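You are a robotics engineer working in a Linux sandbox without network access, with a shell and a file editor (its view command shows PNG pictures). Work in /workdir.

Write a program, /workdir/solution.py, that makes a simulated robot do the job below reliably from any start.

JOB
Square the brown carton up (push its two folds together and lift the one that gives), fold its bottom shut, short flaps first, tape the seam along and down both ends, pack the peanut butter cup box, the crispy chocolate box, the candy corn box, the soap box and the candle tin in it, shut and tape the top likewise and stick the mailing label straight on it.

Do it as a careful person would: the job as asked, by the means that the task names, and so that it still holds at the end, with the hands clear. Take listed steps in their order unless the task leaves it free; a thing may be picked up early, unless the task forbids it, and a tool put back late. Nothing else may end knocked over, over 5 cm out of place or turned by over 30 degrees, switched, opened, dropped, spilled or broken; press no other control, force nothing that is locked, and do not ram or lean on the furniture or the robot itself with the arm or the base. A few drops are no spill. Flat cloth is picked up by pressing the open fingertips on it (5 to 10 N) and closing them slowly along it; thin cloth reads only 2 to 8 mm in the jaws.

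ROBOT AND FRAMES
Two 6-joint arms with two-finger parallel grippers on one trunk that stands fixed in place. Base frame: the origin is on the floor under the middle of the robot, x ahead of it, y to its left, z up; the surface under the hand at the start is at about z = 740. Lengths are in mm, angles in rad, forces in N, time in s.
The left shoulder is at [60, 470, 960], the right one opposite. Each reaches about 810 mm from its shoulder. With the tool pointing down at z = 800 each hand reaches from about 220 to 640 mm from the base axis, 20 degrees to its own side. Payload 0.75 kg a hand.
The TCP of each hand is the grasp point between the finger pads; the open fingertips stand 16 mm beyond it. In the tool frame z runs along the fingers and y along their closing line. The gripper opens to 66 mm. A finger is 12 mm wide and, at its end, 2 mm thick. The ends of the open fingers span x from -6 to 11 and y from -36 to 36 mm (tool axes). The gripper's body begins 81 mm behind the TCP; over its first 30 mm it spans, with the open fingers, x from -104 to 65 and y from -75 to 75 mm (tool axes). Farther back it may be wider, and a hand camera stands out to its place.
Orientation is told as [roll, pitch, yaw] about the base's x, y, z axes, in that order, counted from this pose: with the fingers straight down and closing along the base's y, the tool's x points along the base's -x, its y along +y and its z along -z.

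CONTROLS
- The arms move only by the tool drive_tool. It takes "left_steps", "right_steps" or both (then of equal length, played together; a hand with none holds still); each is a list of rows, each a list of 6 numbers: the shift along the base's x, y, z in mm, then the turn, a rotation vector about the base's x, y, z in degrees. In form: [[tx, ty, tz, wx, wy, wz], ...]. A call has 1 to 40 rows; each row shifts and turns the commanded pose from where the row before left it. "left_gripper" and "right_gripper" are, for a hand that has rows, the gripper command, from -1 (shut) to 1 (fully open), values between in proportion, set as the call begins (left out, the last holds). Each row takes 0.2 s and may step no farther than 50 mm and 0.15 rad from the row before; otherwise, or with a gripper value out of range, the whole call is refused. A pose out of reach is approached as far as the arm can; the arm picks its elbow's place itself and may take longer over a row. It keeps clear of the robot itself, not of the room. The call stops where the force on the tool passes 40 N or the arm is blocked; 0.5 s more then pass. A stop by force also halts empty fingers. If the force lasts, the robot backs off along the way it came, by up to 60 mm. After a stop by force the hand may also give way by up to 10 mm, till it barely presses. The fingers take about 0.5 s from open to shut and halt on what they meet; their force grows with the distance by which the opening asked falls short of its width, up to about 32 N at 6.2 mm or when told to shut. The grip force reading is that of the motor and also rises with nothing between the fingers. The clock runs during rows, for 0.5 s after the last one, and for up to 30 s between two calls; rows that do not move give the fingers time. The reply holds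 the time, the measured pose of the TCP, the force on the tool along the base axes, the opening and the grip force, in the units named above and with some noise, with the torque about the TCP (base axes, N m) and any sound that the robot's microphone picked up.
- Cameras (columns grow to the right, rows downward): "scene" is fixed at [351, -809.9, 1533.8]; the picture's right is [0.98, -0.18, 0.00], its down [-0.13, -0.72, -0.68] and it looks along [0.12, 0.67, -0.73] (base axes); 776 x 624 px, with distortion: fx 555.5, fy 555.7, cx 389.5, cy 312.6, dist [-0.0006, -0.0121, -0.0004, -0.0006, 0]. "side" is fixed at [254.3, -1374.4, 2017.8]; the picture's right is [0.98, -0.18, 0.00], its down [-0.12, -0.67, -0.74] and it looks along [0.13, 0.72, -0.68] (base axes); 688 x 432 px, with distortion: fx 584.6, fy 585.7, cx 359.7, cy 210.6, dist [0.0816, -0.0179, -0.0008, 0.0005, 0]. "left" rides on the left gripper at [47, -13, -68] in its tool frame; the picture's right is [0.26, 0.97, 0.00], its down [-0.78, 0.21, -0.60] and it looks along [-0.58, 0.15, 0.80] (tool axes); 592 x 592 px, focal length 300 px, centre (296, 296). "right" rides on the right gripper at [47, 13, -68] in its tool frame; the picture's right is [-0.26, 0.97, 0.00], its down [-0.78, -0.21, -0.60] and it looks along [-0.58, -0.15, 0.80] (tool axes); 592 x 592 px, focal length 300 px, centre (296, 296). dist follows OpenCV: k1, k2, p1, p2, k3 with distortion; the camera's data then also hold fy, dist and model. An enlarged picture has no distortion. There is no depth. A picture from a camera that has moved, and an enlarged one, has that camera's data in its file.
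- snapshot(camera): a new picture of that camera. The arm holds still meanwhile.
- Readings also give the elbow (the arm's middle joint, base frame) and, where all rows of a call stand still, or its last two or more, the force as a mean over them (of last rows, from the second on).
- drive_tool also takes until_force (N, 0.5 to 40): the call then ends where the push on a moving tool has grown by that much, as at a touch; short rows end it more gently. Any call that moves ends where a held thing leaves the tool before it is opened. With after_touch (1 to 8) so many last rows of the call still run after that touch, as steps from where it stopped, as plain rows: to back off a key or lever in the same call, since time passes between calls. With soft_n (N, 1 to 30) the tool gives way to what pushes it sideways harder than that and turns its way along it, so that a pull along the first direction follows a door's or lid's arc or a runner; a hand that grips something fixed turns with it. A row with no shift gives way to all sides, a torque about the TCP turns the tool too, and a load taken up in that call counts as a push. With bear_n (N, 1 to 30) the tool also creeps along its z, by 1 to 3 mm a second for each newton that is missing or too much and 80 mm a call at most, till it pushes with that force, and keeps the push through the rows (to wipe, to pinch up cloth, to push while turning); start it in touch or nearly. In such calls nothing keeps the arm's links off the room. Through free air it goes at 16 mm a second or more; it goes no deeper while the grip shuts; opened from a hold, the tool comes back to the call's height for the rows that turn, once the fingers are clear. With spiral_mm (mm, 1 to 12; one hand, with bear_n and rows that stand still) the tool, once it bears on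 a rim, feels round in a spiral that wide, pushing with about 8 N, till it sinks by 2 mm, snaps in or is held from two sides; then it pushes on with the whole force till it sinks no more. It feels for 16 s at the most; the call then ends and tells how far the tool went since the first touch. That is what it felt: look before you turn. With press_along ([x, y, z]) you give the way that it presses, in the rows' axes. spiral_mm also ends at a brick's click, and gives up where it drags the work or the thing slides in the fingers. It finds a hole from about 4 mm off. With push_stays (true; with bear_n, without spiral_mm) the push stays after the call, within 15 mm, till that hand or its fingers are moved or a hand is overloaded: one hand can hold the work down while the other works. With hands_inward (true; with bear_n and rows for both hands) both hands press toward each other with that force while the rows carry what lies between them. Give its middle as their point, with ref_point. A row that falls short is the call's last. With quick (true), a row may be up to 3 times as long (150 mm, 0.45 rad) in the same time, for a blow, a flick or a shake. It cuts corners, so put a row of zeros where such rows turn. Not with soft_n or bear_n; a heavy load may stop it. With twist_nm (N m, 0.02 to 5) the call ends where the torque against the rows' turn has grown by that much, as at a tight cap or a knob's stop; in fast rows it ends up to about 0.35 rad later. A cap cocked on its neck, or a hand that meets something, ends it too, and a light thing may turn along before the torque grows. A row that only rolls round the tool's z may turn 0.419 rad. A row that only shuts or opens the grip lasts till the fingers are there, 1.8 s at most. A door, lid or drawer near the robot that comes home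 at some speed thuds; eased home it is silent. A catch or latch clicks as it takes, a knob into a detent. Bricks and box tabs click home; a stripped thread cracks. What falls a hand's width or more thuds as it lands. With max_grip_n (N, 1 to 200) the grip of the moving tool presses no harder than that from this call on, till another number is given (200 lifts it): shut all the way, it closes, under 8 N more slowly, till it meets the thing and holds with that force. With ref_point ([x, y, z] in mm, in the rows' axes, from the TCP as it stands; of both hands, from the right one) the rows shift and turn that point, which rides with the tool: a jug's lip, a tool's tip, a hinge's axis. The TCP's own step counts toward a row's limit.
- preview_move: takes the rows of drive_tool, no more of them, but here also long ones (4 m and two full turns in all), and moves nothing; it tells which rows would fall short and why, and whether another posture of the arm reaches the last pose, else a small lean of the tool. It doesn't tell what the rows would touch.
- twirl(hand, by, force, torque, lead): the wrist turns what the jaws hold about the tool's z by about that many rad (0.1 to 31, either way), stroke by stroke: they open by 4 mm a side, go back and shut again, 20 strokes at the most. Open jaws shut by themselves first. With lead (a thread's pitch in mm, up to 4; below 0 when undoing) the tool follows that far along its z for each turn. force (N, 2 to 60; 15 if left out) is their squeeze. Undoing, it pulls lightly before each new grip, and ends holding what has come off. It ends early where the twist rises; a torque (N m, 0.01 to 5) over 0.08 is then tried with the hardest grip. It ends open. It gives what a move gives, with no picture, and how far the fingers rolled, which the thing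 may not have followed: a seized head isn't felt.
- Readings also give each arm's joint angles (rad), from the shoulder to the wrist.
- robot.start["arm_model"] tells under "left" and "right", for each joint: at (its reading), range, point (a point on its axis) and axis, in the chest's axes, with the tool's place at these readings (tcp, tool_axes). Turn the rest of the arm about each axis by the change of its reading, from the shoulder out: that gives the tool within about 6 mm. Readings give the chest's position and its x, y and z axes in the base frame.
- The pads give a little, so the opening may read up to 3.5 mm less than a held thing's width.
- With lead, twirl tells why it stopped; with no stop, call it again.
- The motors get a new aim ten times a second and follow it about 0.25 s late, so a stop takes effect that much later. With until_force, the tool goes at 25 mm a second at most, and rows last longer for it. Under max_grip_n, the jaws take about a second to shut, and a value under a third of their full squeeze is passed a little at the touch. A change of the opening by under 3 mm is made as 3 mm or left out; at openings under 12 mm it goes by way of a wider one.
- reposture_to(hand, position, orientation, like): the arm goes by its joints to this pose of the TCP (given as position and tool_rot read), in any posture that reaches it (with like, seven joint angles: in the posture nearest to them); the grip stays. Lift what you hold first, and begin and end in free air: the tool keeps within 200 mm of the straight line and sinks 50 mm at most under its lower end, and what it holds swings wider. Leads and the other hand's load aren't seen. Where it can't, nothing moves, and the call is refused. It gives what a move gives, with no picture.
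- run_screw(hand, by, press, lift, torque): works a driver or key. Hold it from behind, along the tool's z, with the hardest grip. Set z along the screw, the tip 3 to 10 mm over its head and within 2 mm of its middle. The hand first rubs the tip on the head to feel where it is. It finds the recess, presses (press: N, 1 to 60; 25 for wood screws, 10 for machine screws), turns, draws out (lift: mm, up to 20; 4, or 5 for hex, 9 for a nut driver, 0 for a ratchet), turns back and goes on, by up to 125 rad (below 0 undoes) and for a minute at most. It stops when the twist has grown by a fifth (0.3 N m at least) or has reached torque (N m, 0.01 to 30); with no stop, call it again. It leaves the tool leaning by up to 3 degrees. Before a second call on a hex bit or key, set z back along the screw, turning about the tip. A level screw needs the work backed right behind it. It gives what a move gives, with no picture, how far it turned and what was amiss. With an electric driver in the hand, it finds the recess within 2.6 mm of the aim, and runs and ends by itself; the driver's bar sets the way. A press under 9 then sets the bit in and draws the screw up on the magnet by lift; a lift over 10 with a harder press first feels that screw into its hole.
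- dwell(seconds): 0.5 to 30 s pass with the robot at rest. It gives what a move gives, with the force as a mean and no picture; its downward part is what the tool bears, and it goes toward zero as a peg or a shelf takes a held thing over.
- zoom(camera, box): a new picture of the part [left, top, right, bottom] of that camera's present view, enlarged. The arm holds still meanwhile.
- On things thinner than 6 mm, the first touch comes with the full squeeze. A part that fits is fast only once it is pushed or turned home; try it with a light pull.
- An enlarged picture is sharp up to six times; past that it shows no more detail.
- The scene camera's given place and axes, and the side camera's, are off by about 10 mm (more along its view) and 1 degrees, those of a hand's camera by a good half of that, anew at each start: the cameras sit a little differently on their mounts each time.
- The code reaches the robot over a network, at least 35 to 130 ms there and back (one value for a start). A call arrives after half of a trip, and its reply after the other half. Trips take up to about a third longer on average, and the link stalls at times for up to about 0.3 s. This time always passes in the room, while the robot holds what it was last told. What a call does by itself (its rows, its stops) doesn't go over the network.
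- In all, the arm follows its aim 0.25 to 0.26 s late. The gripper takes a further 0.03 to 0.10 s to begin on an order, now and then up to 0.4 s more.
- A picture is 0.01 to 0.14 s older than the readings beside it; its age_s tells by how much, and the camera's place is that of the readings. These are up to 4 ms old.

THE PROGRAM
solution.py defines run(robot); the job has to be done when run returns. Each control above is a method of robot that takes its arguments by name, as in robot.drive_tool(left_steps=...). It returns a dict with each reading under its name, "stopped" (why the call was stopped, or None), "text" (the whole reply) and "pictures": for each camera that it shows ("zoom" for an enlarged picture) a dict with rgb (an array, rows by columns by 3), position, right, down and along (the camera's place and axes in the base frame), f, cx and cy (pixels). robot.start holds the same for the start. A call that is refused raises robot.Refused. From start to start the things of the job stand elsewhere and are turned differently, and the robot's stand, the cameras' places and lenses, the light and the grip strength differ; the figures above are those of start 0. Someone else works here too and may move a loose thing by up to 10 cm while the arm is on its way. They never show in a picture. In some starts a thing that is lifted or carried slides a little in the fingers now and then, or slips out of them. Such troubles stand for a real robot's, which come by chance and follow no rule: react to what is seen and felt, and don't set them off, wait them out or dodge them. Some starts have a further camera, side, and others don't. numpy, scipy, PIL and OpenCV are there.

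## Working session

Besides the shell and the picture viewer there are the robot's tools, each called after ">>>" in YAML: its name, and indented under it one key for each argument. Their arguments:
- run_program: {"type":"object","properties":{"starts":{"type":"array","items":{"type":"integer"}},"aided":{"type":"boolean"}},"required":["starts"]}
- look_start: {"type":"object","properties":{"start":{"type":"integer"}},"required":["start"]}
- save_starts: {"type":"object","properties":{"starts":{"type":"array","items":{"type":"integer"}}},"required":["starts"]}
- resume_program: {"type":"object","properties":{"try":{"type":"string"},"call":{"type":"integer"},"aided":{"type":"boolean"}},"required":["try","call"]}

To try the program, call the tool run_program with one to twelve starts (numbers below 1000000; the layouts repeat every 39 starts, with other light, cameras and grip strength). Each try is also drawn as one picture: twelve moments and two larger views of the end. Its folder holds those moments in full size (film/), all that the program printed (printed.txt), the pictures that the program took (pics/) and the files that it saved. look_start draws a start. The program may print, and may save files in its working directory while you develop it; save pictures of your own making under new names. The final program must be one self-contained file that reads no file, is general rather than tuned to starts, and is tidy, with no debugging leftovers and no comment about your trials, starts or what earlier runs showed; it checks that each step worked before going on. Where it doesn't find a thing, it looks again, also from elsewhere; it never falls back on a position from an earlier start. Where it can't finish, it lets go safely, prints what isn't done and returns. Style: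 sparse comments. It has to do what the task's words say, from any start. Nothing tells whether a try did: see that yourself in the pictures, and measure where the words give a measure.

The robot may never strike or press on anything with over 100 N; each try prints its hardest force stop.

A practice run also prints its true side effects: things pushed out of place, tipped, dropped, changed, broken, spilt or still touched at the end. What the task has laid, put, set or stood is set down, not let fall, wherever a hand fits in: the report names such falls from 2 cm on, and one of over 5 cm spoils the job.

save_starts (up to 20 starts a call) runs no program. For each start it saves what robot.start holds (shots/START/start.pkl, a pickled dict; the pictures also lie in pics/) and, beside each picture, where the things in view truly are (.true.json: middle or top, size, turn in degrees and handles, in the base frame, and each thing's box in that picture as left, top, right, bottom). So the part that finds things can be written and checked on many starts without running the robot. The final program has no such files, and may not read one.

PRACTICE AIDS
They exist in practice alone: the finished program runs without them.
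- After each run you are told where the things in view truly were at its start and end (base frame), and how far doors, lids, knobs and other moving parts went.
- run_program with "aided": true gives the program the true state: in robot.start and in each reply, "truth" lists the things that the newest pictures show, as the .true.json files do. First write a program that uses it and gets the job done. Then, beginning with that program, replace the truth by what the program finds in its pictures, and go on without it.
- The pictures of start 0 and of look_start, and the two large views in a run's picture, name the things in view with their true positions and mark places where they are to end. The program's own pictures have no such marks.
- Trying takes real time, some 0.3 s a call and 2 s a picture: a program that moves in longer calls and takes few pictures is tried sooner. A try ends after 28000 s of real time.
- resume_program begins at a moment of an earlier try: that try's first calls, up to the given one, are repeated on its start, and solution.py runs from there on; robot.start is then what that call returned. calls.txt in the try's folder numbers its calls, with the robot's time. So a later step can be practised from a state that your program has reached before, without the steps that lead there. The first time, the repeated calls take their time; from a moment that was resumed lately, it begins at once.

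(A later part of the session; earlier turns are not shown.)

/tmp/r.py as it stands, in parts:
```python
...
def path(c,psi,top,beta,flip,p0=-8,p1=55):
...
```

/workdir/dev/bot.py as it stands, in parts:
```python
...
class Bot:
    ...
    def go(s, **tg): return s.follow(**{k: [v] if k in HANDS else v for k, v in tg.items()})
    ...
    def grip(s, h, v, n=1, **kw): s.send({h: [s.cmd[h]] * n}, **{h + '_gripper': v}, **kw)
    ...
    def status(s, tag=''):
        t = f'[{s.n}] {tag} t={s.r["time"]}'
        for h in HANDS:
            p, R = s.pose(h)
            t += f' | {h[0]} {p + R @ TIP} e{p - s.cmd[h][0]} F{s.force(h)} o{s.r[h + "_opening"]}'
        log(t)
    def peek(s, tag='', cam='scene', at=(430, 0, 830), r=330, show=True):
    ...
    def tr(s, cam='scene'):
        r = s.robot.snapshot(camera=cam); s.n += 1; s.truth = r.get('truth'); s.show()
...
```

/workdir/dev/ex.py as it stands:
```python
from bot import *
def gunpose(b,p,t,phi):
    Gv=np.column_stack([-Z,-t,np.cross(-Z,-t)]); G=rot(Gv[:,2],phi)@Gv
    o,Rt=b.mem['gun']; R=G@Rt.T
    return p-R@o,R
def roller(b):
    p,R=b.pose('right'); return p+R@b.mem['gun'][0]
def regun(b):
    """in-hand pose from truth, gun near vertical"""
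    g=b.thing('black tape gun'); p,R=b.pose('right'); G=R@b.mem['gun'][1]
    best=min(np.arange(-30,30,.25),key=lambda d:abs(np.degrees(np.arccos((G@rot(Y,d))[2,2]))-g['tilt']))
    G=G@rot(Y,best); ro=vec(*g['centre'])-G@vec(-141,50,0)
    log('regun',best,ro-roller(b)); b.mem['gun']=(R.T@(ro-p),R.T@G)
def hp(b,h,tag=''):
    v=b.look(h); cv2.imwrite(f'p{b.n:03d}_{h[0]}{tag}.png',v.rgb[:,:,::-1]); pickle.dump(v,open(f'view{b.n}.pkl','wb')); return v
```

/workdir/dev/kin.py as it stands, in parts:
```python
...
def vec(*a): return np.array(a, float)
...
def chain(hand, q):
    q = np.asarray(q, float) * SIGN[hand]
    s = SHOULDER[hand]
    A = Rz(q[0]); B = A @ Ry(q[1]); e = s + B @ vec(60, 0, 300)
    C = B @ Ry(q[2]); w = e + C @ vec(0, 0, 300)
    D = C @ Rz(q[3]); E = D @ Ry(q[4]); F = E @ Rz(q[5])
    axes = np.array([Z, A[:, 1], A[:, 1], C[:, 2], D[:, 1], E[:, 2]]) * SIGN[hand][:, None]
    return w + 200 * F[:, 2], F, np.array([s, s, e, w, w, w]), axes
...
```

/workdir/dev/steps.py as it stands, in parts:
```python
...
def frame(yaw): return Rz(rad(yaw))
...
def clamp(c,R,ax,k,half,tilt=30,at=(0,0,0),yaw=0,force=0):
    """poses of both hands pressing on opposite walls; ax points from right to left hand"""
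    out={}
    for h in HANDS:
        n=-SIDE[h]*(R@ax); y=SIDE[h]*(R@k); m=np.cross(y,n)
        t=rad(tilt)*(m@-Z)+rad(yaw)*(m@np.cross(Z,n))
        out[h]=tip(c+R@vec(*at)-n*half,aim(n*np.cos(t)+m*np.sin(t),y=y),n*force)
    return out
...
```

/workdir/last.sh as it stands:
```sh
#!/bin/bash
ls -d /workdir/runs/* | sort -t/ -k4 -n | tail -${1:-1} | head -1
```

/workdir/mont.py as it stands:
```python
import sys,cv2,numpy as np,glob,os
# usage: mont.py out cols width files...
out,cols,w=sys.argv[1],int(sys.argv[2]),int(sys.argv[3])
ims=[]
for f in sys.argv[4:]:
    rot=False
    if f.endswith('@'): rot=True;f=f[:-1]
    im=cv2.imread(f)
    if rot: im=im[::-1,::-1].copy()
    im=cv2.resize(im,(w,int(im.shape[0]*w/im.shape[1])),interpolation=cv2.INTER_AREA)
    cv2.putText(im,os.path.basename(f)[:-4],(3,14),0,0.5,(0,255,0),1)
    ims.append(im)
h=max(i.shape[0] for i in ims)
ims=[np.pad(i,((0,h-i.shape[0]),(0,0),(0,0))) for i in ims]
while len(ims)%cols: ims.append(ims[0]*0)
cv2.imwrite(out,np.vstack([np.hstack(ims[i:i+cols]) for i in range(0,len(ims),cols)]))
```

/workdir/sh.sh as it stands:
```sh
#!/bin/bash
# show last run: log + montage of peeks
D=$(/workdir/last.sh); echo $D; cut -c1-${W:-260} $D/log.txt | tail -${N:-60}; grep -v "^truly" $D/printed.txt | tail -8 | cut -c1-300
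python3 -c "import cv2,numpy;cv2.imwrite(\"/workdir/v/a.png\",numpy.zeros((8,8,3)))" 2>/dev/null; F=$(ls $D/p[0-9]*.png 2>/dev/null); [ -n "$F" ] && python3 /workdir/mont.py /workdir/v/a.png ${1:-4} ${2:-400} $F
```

View /workdir/v/a.png

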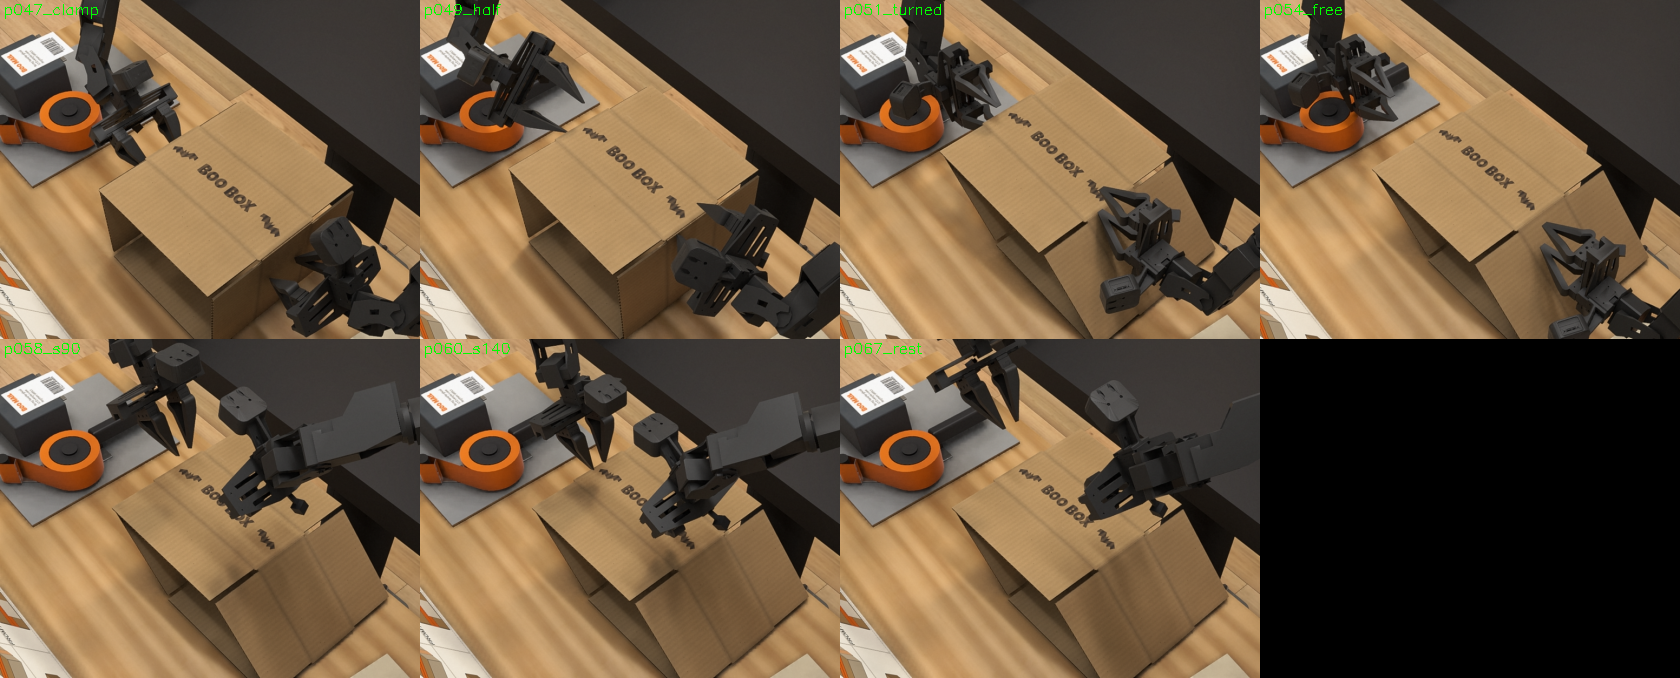

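```bash
cd /workdir; cat > /tmp/s.py <<'E'
import sys,pickle,glob; sys.path.insert(0,'/workdir/dev')
from kin import *
np.set_printoptions(precision=2,suppress=True,linewidth=200)
D=[]
for fn in glob.glob('/workdir/runs/*/stiff.pkl'):
    f=open(fn,'rb')
    while 1:
        try: h,q,qc,F,T=pickle.load(f)
        except EOFError: break
        if qc is None: continue
        p,R,P,A=chain(h,q); D.append(np.r_[qc-q,-(np.cross(A,p-P)@F/1000+A@T)])
D=np.array(D); print(len(D))
for j in range(6):
    k=np.polyfit(D[:,j],D[:,6+j],1); print(j,k,np.std(D[:,6+j]-np.polyval(k,D[:,j])),np.abs(D[:,j]).max())
E
python3 /tmp/s.py
cat > solution.py <<'E'
import sys; sys.path.insert(0,'/workdir/dev')
from steps import *
def run(robot):
    b=Bot(robot,'021_start16',46)
    c=vec(458,77,828); u=frame(2)@Y; R=np.column_stack([u,Z,np.cross(u,Z)])
    for dz in (5,10,20,30):
        b.go(**clamp(c+dz*Z,R,X,Z,124,at=(0,15,0),force=7),speed=5); b.status('lift'); b.tr()
    b.grip('left',.5,10); b.peek('wait',at=(458,200,830),r=120)
    b.go(**clamp(c+60*Z,R,X,Z,124,at=(0,15,0),force=7),speed=30); b.status('lift'); b.tr()
    b.peek('wait',at=(458,-50,830),r=120)
E
python3 dev/mock.py
```

```text
36
0 [68.82 -0.1 ] 0.5093340505178858 0.0824731776925153
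1 [13.18  0.04] 0.5244851614577205 0.03633445194399637
2 [33.71 -0.38] 1.0003407384251795 0.044318115268710656
3 [13.17  0.15] 0.42942279078343526 0.05279785398434744
4 [-3.8   0.15] 0.7352643305399522 0.059901628215971114
5 [0.48 0.01] 0.06842108982599453 0.05181784605748607
mock ok 8
```

>>> resume_program:
  try: "021_start16"
  call: 46
  aided: true

```text
start 16: the program ran to its end; ended at 83 s after 13 calls; force stops 0; side effects: parcel right is still touched; parcel left is still touched; picture: runs/022_start16/film.png
truly, at the start (base frame, mm): brown carton middle [439.0, 75.0, 742.0], turned -90.0 degrees; peanut butter cup box middle [611.0, 437.0, 760.0], turned -6.0 degrees; brown carton inside top [394.0, 75.0, 828.0], turned -90.0 degrees; crispy chocolate box middle [601.0, 345.0, 759.0], turned -4.0 degrees; candy corn box middle [477.0, 452.0, 761.0], turned -9.0 degrees; soap box middle [472.0, 359.0, 761.0], turned -6.0 degrees; candle tin middle [384.0, 408.0, 764.0], turned -96.0 degrees; mailing label middle [464.0, -469.0, 821.0], turned -90.0 degrees; brown carton back bottom flap middle [345.0, -95.0, 752.0], turned to 0.0 degrees (shut 90.0, open 0.0); brown carton front bottom flap middle [345.0, 75.0, 742.0], turned to 0.0 degrees (shut 90.0, open 0.0); brown carton left bottom flap middle [349.0, 110.0, 749.0], turned to 0.0 degrees (shut 90.0, open 0.0); brown carton back wall middle [439.0, -95.0, 752.0], turned to 178.0 degrees (shut 90.0, open 0.0); brown carton right bottom flap middle [349.0, -130.0, 745.0], turned to -0.0 degrees (shut 90.0, open 0.0); brown carton left wall middle [439.0, 110.0, 749.0], turned to 2.0 degrees (shut 90.0, open 0.0); brown carton right wall middle [439.0, -130.0, 745.0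], turned to 2.0 degrees (shut 90.0, open 0.0); brown carton back top flap middle [533.0, -95.0, 752.0], turned to 0.0 degrees (shut 90.0, open 0.0)
truly, at the end (base frame, mm): brown carton middle [458.0, 69.0, 742.0], turned -88.0 degrees; peanut butter cup box middle [611.0, 437.0, 760.0], turned -6.0 degrees; crispy chocolate box middle [601.0, 345.0, 759.0], turned -4.0 degrees; candy corn box middle [477.0, 452.0, 761.0], turned -9.0 degrees; soap box middle [472.0, 359.0, 761.0], turned -6.0 degrees; candle tin middle [384.0, 408.0, 764.0], turned -96.0 degrees; mailing label middle [464.0, -469.0, 821.0], turned -90.0 degrees; brown carton left wall middle [454.0, 194.0, 829.0], turned to 91.9 degrees (shut 90.0, open 0.0); brown carton right wall middle [462.0, -50.0, 830.0], turned to 91.9 degrees (shut 90.0, open 0.0); brown carton left top flap middle [544.0, 196.0, 828.0], turned to -0.0 degrees (shut 90.0, open 0.0); brown carton right top flap middle [552.0, -47.0, 829.0], turned to -0.0 degrees (shut 90.0, open 0.0); brown carton left bottom flap middle [364.0, 191.0, 829.0], turned to -0.0 degrees (shut 90.0, open 0.0); brown carton right bottom flap middle [372.0, -53.0, 830.0], turned to -0.0 degrees (shut 90.0, open 0.0); brown carton back wall middle [458.0, 75.0, 916.0], turned to 88.1 degrees (shut 90.0, open 0.0); brown carton back top flap middle [552.0, 78.0, 916.0], turned to 0.0 degrees (shut 90.0, open 0.0); brown carton back bottom flap middle [364.0, 72.0, 916.0], turned to 0.0 degrees (shut 90.0, open 0.0)
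truly, parts that move: brown carton back bottom flap turns from 90 (shut) to 0 (open) degrees: 0 at the start, 0 to 0 on the way, 0 at the end; brown carton front bottom flap turns from 90 (shut) to 0 (open) degrees: 0 at the start, 0 to 0 on the way, 0 at the end; brown carton left bottom flap turns from 90 (shut) to 0 (open) degrees: 0 at the start, 0 to 0 on the way, -0 at the end; brown carton back wall turns from 90 (shut) to 0 (open) degrees: 178 at the start, 86.1 to 178 on the way, 88.1 at the end; brown carton right bottom flap turns from 90 (shut) to 0 (open) degrees: -0 at the start, -0 to -0 on the way, -0 at the end; brown carton left wall turns from 90 (shut) to 0 (open) degrees: 2 at the start, 2 to 93.9 on the way, 91.9 at the end; brown carton right wall turns from 90 (shut) to 0 (open) degrees: 2 at the start, 2 to 93.9 on the way, 91.9 at the end; brown carton back top flap turns from 90 (shut) to 0 (open) degrees: 0 at the start, 0 to 0 on the way, 0 at the end
```

```bash
cd /workdir; ./sh.sh 2 500
```

```text
/workdir/runs/022_start16
[46] resumed t=74.7 | l [459.  203.1 846.8] e[5.  2.4 3.6] F[-3.  18.1  0.8] o50.0 | r [465.4 -48.1 848.9] e[ 2.8 -1.4  5.7] F[ -4.4 -19.3   1.7] o50.0
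[47] lift t=75.6 | l [458.2 202.9 848. ] e[ 4.2  2.2 -0.2] F[-0.6 15.3 -4. ] o50.0 | r [466.1 -48.4 849.2] e[ 3.6 -1.7  1. ] F[  0.2 -16.2  -2.2] o50.0
      C [458.0, 71.0, 742.0] y-88.0 t0, back B=0, back T=0, back wall=88, left B=-0, left T=-0, left wall=92, right B=-0, right T=-0, right wall=92
[49] lift t=76.6 | l [458.6 202.8 854.6] e[4.6 2.1 1.3] F[-0.2 15.2 -3.8] o50.0 | r [466.6 -48.2 854.5] e[ 4.1 -1.5  1.2] F[ -0.4 -15.8  -3.2] o50.0
      C [458.0, 71.0, 742.0] y-88.0 t0, back B=0, back T=0, back wall=88, left B=-0, left T=-0, left wall=92, right B=-0, right T=-0, right wall=92
[51] lift t=77.8 | l [458.3 203.2 862.9] e[ 4.3  2.4 -0.4] F[-1.3 16.2 -4. ] o50.0 | r [466.5 -47.1 865.6] e[ 4.1 -0.5  2.3] F[ -0.4 -15.6  -3.1] o50.0
      C [458.0, 71.0, 742.0] y-88.0 t0, back B=0, back T=0, back wall=88, left B=-0, left T=-0, left wall=92, right B=-0, right T=-0, right wall=92
[53] lift t=79.0 | l [458.8 203.1 873.4] e[4.8 2.3 0.1] F[-1.1 15.2 -3.6] o50.0 | r [467.3 -47.7 876.4] e[ 4.8 -1.1  3.1] F[  0.  -15.1  -2.1] o50.0
      C [458.0, 71.0, 742.0] y-88.0 t0, back B=0, back T=0, back wall=88, left B=-0, left T=-0, left wall=92, right B=-0, right T=-0, right wall=92
      C [458.0, 71.0, 742.0] y-88.0 t0, back B=0, back T=0, back wall=88, left B=-0, left T=-0, left wall=92, right B=-0, right T=-0, right wall=92
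[57] lift t=82.8 | l [460.5 203.1 903.8] e[6.4 2.4 0.5] F[-1.3 14.8 -3.5] o50.0 | r [469.6 -48.5 907.5] e[ 7.1 -1.9  4.1] F[  0.1 -14.8  -2.8] o50.0
      C [458.0, 69.0, 742.0] y-88.0 t0, back B=0, back T=0, back wall=88, left B=-0, left T=-0, left wall=92, right B=-0, right T=-0, right wall=92
      C [458.0, 69.0, 742.0] y-88.0 t0, back B=0, back T=0, back wall=88, left B=-0, left T=-0, left wall=92, right B=-0, right T=-0, right wall=92
```

View /workdir/v/a.png

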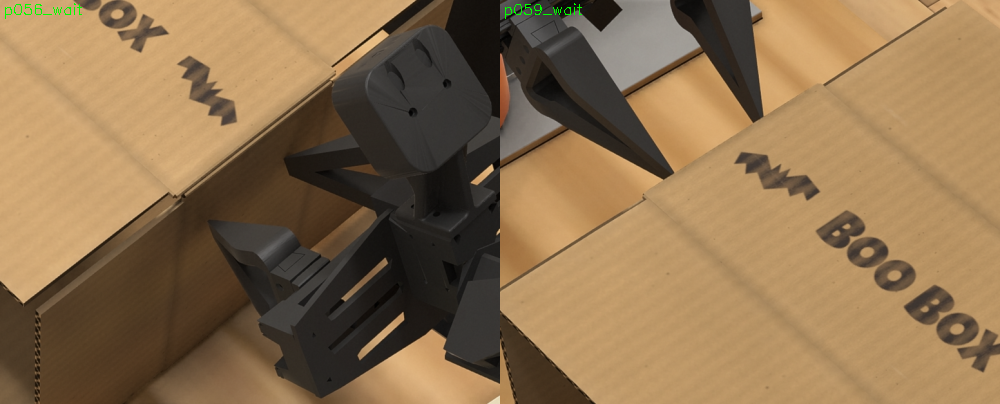

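```bash
cd /workdir; ls; ls runs | tail -30; cat dev/bot.py
```

```text
dev
last.sh
mont.py
pics
runs
sh.sh
shots
solution.py
start0
v
003_start0
004_start0
005_start24
006_start24
007_start16
007_start24
008_start16
009_start16
010_start16
011_start16
012_start16
013_start16
014_start16
015_start16
016_start16
017_start16
018_start16
019_start16
020_start16
021_start16
022_start16
import sys, time, pickle, os, hashlib
import numpy as np, cv2
from scipy.optimize import least_squares
from kin import *
np.set_printoptions(precision=1, suppress=True, linewidth=220)
HANDS = ('left', 'right')
SIDE = {'left': 1, 'right': -1}
LOG = open('log.txt', 'a')
def log(*a): print(*a, file=LOG, flush=True)
MOUNT_R = {h: Rot.from_matrix([[0.2561*s, -0.7757, -0.5768], [0.9666, 0.2055*s, 0.1528*s], [0, -0.5967, 0.8025]]).as_matrix() for h, s in SIDE.items()}
MOUNT_T = {h: vec(47.55, -12.6*s, -67.77) for h, s in SIDE.items()}

FRICTION = vec(3, 11, 7, 3, 3, 3) / 1000
STIFFNESS = vec(43, 265, 227, 10.4, 37.1, 10.4) * 1000
def push(pose): return pose[2] if len(pose) > 2 else np.zeros(3)
def give(h, q, F, at):
    p, R, P, A = chain(h, q)
    return np.cross(A, p + R @ at - P) @ F / STIFFNESS

class View:
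    def __init__(s, pic):
        s.rgb = pic['rgb']; s.C = np.array(pic['position'], float)
        s.R = Rot.from_matrix(np.column_stack([pic['right'], pic['down'], pic['along']])).as_matrix()
        s.f = vec(pic['f'], pic.get('fy', pic['f'])); s.c = vec(pic['cx'], pic['cy']) - 0.5
    def project(s, P):
        c = (np.asarray(P) - s.C) @ s.R
        return c[..., :2] / np.maximum(c[..., 2:], 1e-3) * s.f + s.c
    def local(s, uv):
        d = (np.asarray(uv, float) - s.c) / s.f
        d = np.concatenate([d, np.ones(d.shape[:-1] + (1,))], -1)
        return d / np.linalg.norm(d, axis=-1, keepdims=True)
    def on_plane(s, uv, z):
        d = s.local(uv) @ s.R.T
        return s.C + d * ((z - s.C[2]) / d[..., 2:])

def hand_camera(h, q, cal):
    p, R = fk(h, q + cal[:6])
    return p + R @ (MOUNT_T[h] + cal[6:9]), R @ rotv(cal[9:]) @ MOUNT_R[h]


TIP = vec(4, 0, 16)
def tip(p, R, F=np.zeros(3), at=TIP): return (np.asarray(p, float) - R @ at, R, np.asarray(F, float))

class Bot:
    watch = ['C']
    def __init__(s, robot, run=None, call=0):
        s.robot = robot; s.r = robot.start; s.n = 0
        s.cal = {h: np.zeros(12) for h in HANDS}
        s.raw = {h: s.raw_pose(h) for h in HANDS}
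        s.cmd = dict(s.raw); s.mem = {}
        if run:
            s.n, s.cal, s.raw, s.cmd, s.mem = pickle.load(open(f'/workdir/runs/{run}/st/{call}', 'rb'))
            s.status('resumed')
        os.makedirs('st', exist_ok=True)
    def save(s):
        for h in HANDS: s.mem['q' + h] = s.q(h)
        if 'time' in s.r: pickle.dump((s.n, s.cal, s.raw, s.cmd, s.mem), open(f'st/{s.n}', 'wb'))
    def raw_pose(s, h): return np.array(s.r[h + '_position']), from_rpy(s.r[h + '_tool_rot'])
    def q(s, h): return np.delete(np.array(s.r[h + '_joint angles']), 2)
    def pose(s, h): return fk(h, s.q(h) + s.cal[h][:6])
    def force(s, h): return np.array(s.r[h + '_force'])
    def resync(s, h):
        s.raw[h] = s.raw_pose(h); s.cmd[h] = s.pose(h); s.mem['lead' + h] = np.zeros(6); s.mem['bias' + h] = np.zeros(6)
    def settle(s, *hands, tol=2.0):
        for i in range(4):
            bad = [h for h in hands if np.linalg.norm(s.pose(h)[0] - s.cmd[h][0]) > tol]
            if not bad: break
            for h in bad:
                e = ik(h, *s.cmd[h][:2], s.q(h)) - s.q(h) - s.cal[h][:6]
                s.mem['bias' + h] = s.mem.get('bias' + h, 0) + 0.7 * e
                s.mem['lead' + h] = np.clip(s.mem['lead' + h] + 1.5 * e, -FRICTION, FRICTION)
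            s.send({h: [s.cmd[h]] for h in bad})
    def send(s, paths, **kw):
        args = {}; ends = {}
        for h, path in paths.items():
            rows = []; p0, Ra = s.raw[h]; qprev = q = ik(h, *s.cmd[h][:2], s.q(h))
            for pose in path:
                p, R = pose[:2]
                q = ik(h, p, R, q)
                if margin(q) < 0: raise RuntimeError(f'{h} cannot reach {p} {R[:,2]} {q}')
                lead = np.clip(s.mem.get('lead' + h, np.zeros(6)) + 3 * (q - qprev), -FRICTION, FRICTION)
                s.mem['lead' + h] = lead; qprev = q
                extra = give(h, q, push(pose), s.mem.get('point' + h, TIP))
                if s.mem.get('load' + h): extra += give(h, q, s.mem['load' + h][0] * Z, s.mem['load' + h][1])
                p, R = fk(h, q + extra + lead + s.mem.get('bias' + h, 0) - s.cal[h][:6])
                row = np.r_[(p - p0).round(1), np.degrees(logr(R @ Ra.T)).round(2)]
                rows.append(row.tolist()); p0, Ra = p0 + row[:3], rotv(np.radians(row[3:])) @ Ra
            args[h + '_steps'] = rows; ends[h] = (p0, Ra)
        s.r = s.robot.drive_tool(**args, **kw); s.n += 1
        for h, path in paths.items():
            s.cmd[h] = path[-1]; s.raw[h] = ends[h]
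        if s.r['stopped']:
            log('STOP', s.n, s.r['stopped'])
            for h in paths: s.resync(h)
        for k in s.r:
            if 'sound' in k or 'hear' in k or 'micro' in k: log('SOUND', s.n, k, s.r[k])
        s.save()
        with open('stiff.pkl', 'ab') as f:
            for h in HANDS: pickle.dump((h, s.q(h), ik(h, *s.raw[h], s.q(h)), s.force(h), s.r[h + '_ft_torque']), f)
        return s.r
    def follow(s, speed=28, turn=0.1, **tg):
        kw = {k: tg.pop(k) for k in list(tg) if k not in HANDS}
        paths = {h: [] for h in tg}; last = {h: s.cmd[h] for h in tg}
        for i in range(len(next(iter(tg.values())))):
            n = 1
            for h in tg:
                p, R = tg[h][i][:2]
                n = max(n, np.linalg.norm(push(tg[h][i]) - push(last[h])) / 1.5)
                n = max(n, np.linalg.norm(p - last[h][0]) / speed, np.linalg.norm(logr(R @ last[h][1].T)) / turn)
            n = int(np.ceil(n - 1e-6))
            for h in tg:
                p, R = tg[h][i][:2]; p0, Ra = last[h][:2]; w = logr(R @ Ra.T); F0, F = push(last[h]), push(tg[h][i])
                paths[h] += [(p0 + (p - p0) * t, rotv(w * t) @ Ra, F0 + (F - F0) * t) for t in np.arange(1, n + 1) / n]; last[h] = (p, R, F)
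        for i in range(0, len(paths[h]), 40):
            s.send({h: v[i:i + 40] for h, v in paths.items()}, **kw)
            if s.r['stopped']: break
        return s.r['stopped']
    def tip(s, h):
        p, R = s.pose(h); return p + R @ TIP
    def go(s, **tg): return s.follow(**{k: [v] if k in HANDS else v for k, v in tg.items()})
    def shift(s, h, d, **kw): return s.go(**{h: (s.cmd[h][0] + d, s.cmd[h][1])}, **kw)
    def grip(s, h, v, n=1, **kw): s.send({h: [s.cmd[h]] * n}, **{h + '_gripper': v}, **kw)
    def look(s, h):
        r = s.robot.snapshot(camera=h); s.n += 1
        s.truth = r.get('truth')
        v = View(r['pictures'][h]); R = v.R @ MOUNT_R[h].T
        v.hand, v.q = h, ik(h, v.C - R @ MOUNT_T[h], R, s.q(h))
        v.C, v.R = hand_camera(h, v.q, s.cal[h])
        return v
    def status(s, tag=''):
        t = f'[{s.n}] {tag} t={s.r["time"]}'
        for h in HANDS:
            p, R = s.pose(h)
            t += f' | {h[0]} {p + R @ TIP} e{p - s.cmd[h][0]} F{s.force(h)} o{s.r[h + "_opening"]}'
        log(t)
    def peek(s, tag='', cam='scene', at=(430, 0, 830), r=330, show=True):
        v = View(s.mem['cams'][cam]); c = v.project(vec(*at)); k = r * v.f[0] / np.linalg.norm(vec(*at) - v.C)
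        H, W = s.mem['cams'][cam]['shape'][:2]
        box = [int(max(0, c[0] - k)), int(max(0, c[1] - k * .8)), int(min(W, c[0] + k)), int(min(H, c[1] + k * .8))]
        r = s.robot.zoom(camera=cam, box=box); s.n += 1
        s.mem['k'] = s.mem.get('k', 0) + 1
        cv2.imwrite(f'p{s.n:03d}_{tag}.png', r['pictures']['zoom']['rgb'][:, :, ::-1])
        s.truth = r.get('truth')
        if show and s.truth: s.show()
    def show(s):
        o = []
        for t in s.truth:
            n = t['name'].replace('brown carton', 'C').replace(' flap', '').replace('bottom', 'B').replace('top', 'T')
            if 'now' in t: o.append(f"{n[2:]}={t['now']:.0f}")
            elif n in s.watch: o.append(f"{n} {t['centre']} y{t['yaw']} t{t['tilt']}")
        log('     ', ', '.join(sorted(o)))
    def tr(s, cam='scene'):
        r = s.robot.snapshot(camera=cam); s.n += 1; s.truth = r.get('truth'); s.show()
    def thing(s, name): return next((t for t in s.truth if t['name'] == name), None)

def calibrate(b):
    b.mem['cams'] = {c: {**{k: v for k, v in p.items() if k != 'rgb'}, 'rgb': None, 'shape': p['rgb'].shape} for c, p in b.robot.start['pictures'].items()}
    views = []
    stations = [((400, 330, 1010), (0, 0, 0)), ((420, 400, 960), (-28, 12, -35)), ((430, 190, 970), (-25, -18, -10)),
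                ((350, 260, 1050), (18, -10, -55)), ((470, 250, 950), (10, 15, 25)), ((400, 150, 1030), (-35, -5, -60))]
    for p, w in stations:
        b.go(**{h: (vec(*p) * (1, SIDE[h], 1), Rz(np.radians(w[2] * SIDE[h])) @ rotv(np.radians((w[0] * SIDE[h], w[1], 0))) @ R0) for h in HANDS}, speed=32, turn=0.12)
        views += [b.look(h) for h in HANDS]
    pickle.dump(views, open('calviews.pkl', 'wb'))
    b.cal = solve_calibration(views)
    for h in HANDS: b.cmd[h] = fk(h, ik(h, *b.raw[h], b.q(h)) + b.cal[h][:6])
    for v in views: v.C, v.R = hand_camera(v.hand, v.q, b.cal[v.hand])
    return views

def solve_calibration(views):
    sift = cv2.SIFT_create(1200, contrastThreshold=0.02); feats = []
    for v in views:
        bright = np.median([u.rgb.max(2) for u in views if u.hand == v.hand], axis=0)
        mask = cv2.erode((bright > 0.5 * np.percentile(bright, 75)).astype(np.uint8), np.ones((11, 11)))
        k, d = sift.detectAndCompute(cv2.cvtColor(v.rgb, cv2.COLOR_RGB2GRAY), mask)
        feats.append((v.local([x.pt for x in k]), d))
    rows = []
    for i, (ra, da) in enumerate(feats):
        for j, (rb, db) in enumerate(feats[:i]):
            good = [m for m, n in cv2.BFMatcher().knnMatch(da, db, k=2) if m.distance < 0.7 * n.distance]
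            rows += [np.r_[i, j, ra[m.queryIdx], rb[m.trainIdx]] for m in good]
    rows = np.array(rows)
    spread = np.tile(np.r_[np.radians([1.5, 0.5, 0.5, 3, 1.5, 1.5]), 3, 3, 3, np.radians([0.4] * 3)], 2)
    def unpack(x): return dict(zip(HANDS, (x * spread).reshape(2, 12)))
    def misfit(x):
        cal = unpack(x); cams = [hand_camera(v.hand, v.q, cal[v.hand]) for v in views]
        C, R = np.array([c[0] for c in cams]), np.array([c[1] for c in cams])
        i, j = rows[:, 0].astype(int), rows[:, 1].astype(int)
        a, c = np.einsum('nij,nj->ni', R[i], rows[:, 2:5]), np.einsum('nij,nj->ni', R[j], rows[:, 5:])
        na, nc = np.cross(C[j] - C[i], a), np.cross(C[j] - C[i], c)
        return 300 * (na * c).sum(1) / np.sqrt((na ** 2 + nc ** 2).sum(1))
    x = np.zeros(24)
    for scale in (12, 6, 3, 1.5, 0.7, 0.4, 0.4):
        w = 1 / (1 + (misfit(x) / scale) ** 2) / scale / 2
        x = least_squares(lambda x: np.r_[misfit(x) * w, x], x, max_nfev=6).x
    e = np.abs(misfit(x)); log('calib', len(e), (e < 1).sum(), np.median(e[e < 1]).round(2))
    for h, c in unpack(x).items(): log(h, np.degrees(c[:6]).round(2), c[6:9], np.degrees(c[9:]).round(2))
    return unpack(x)
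```

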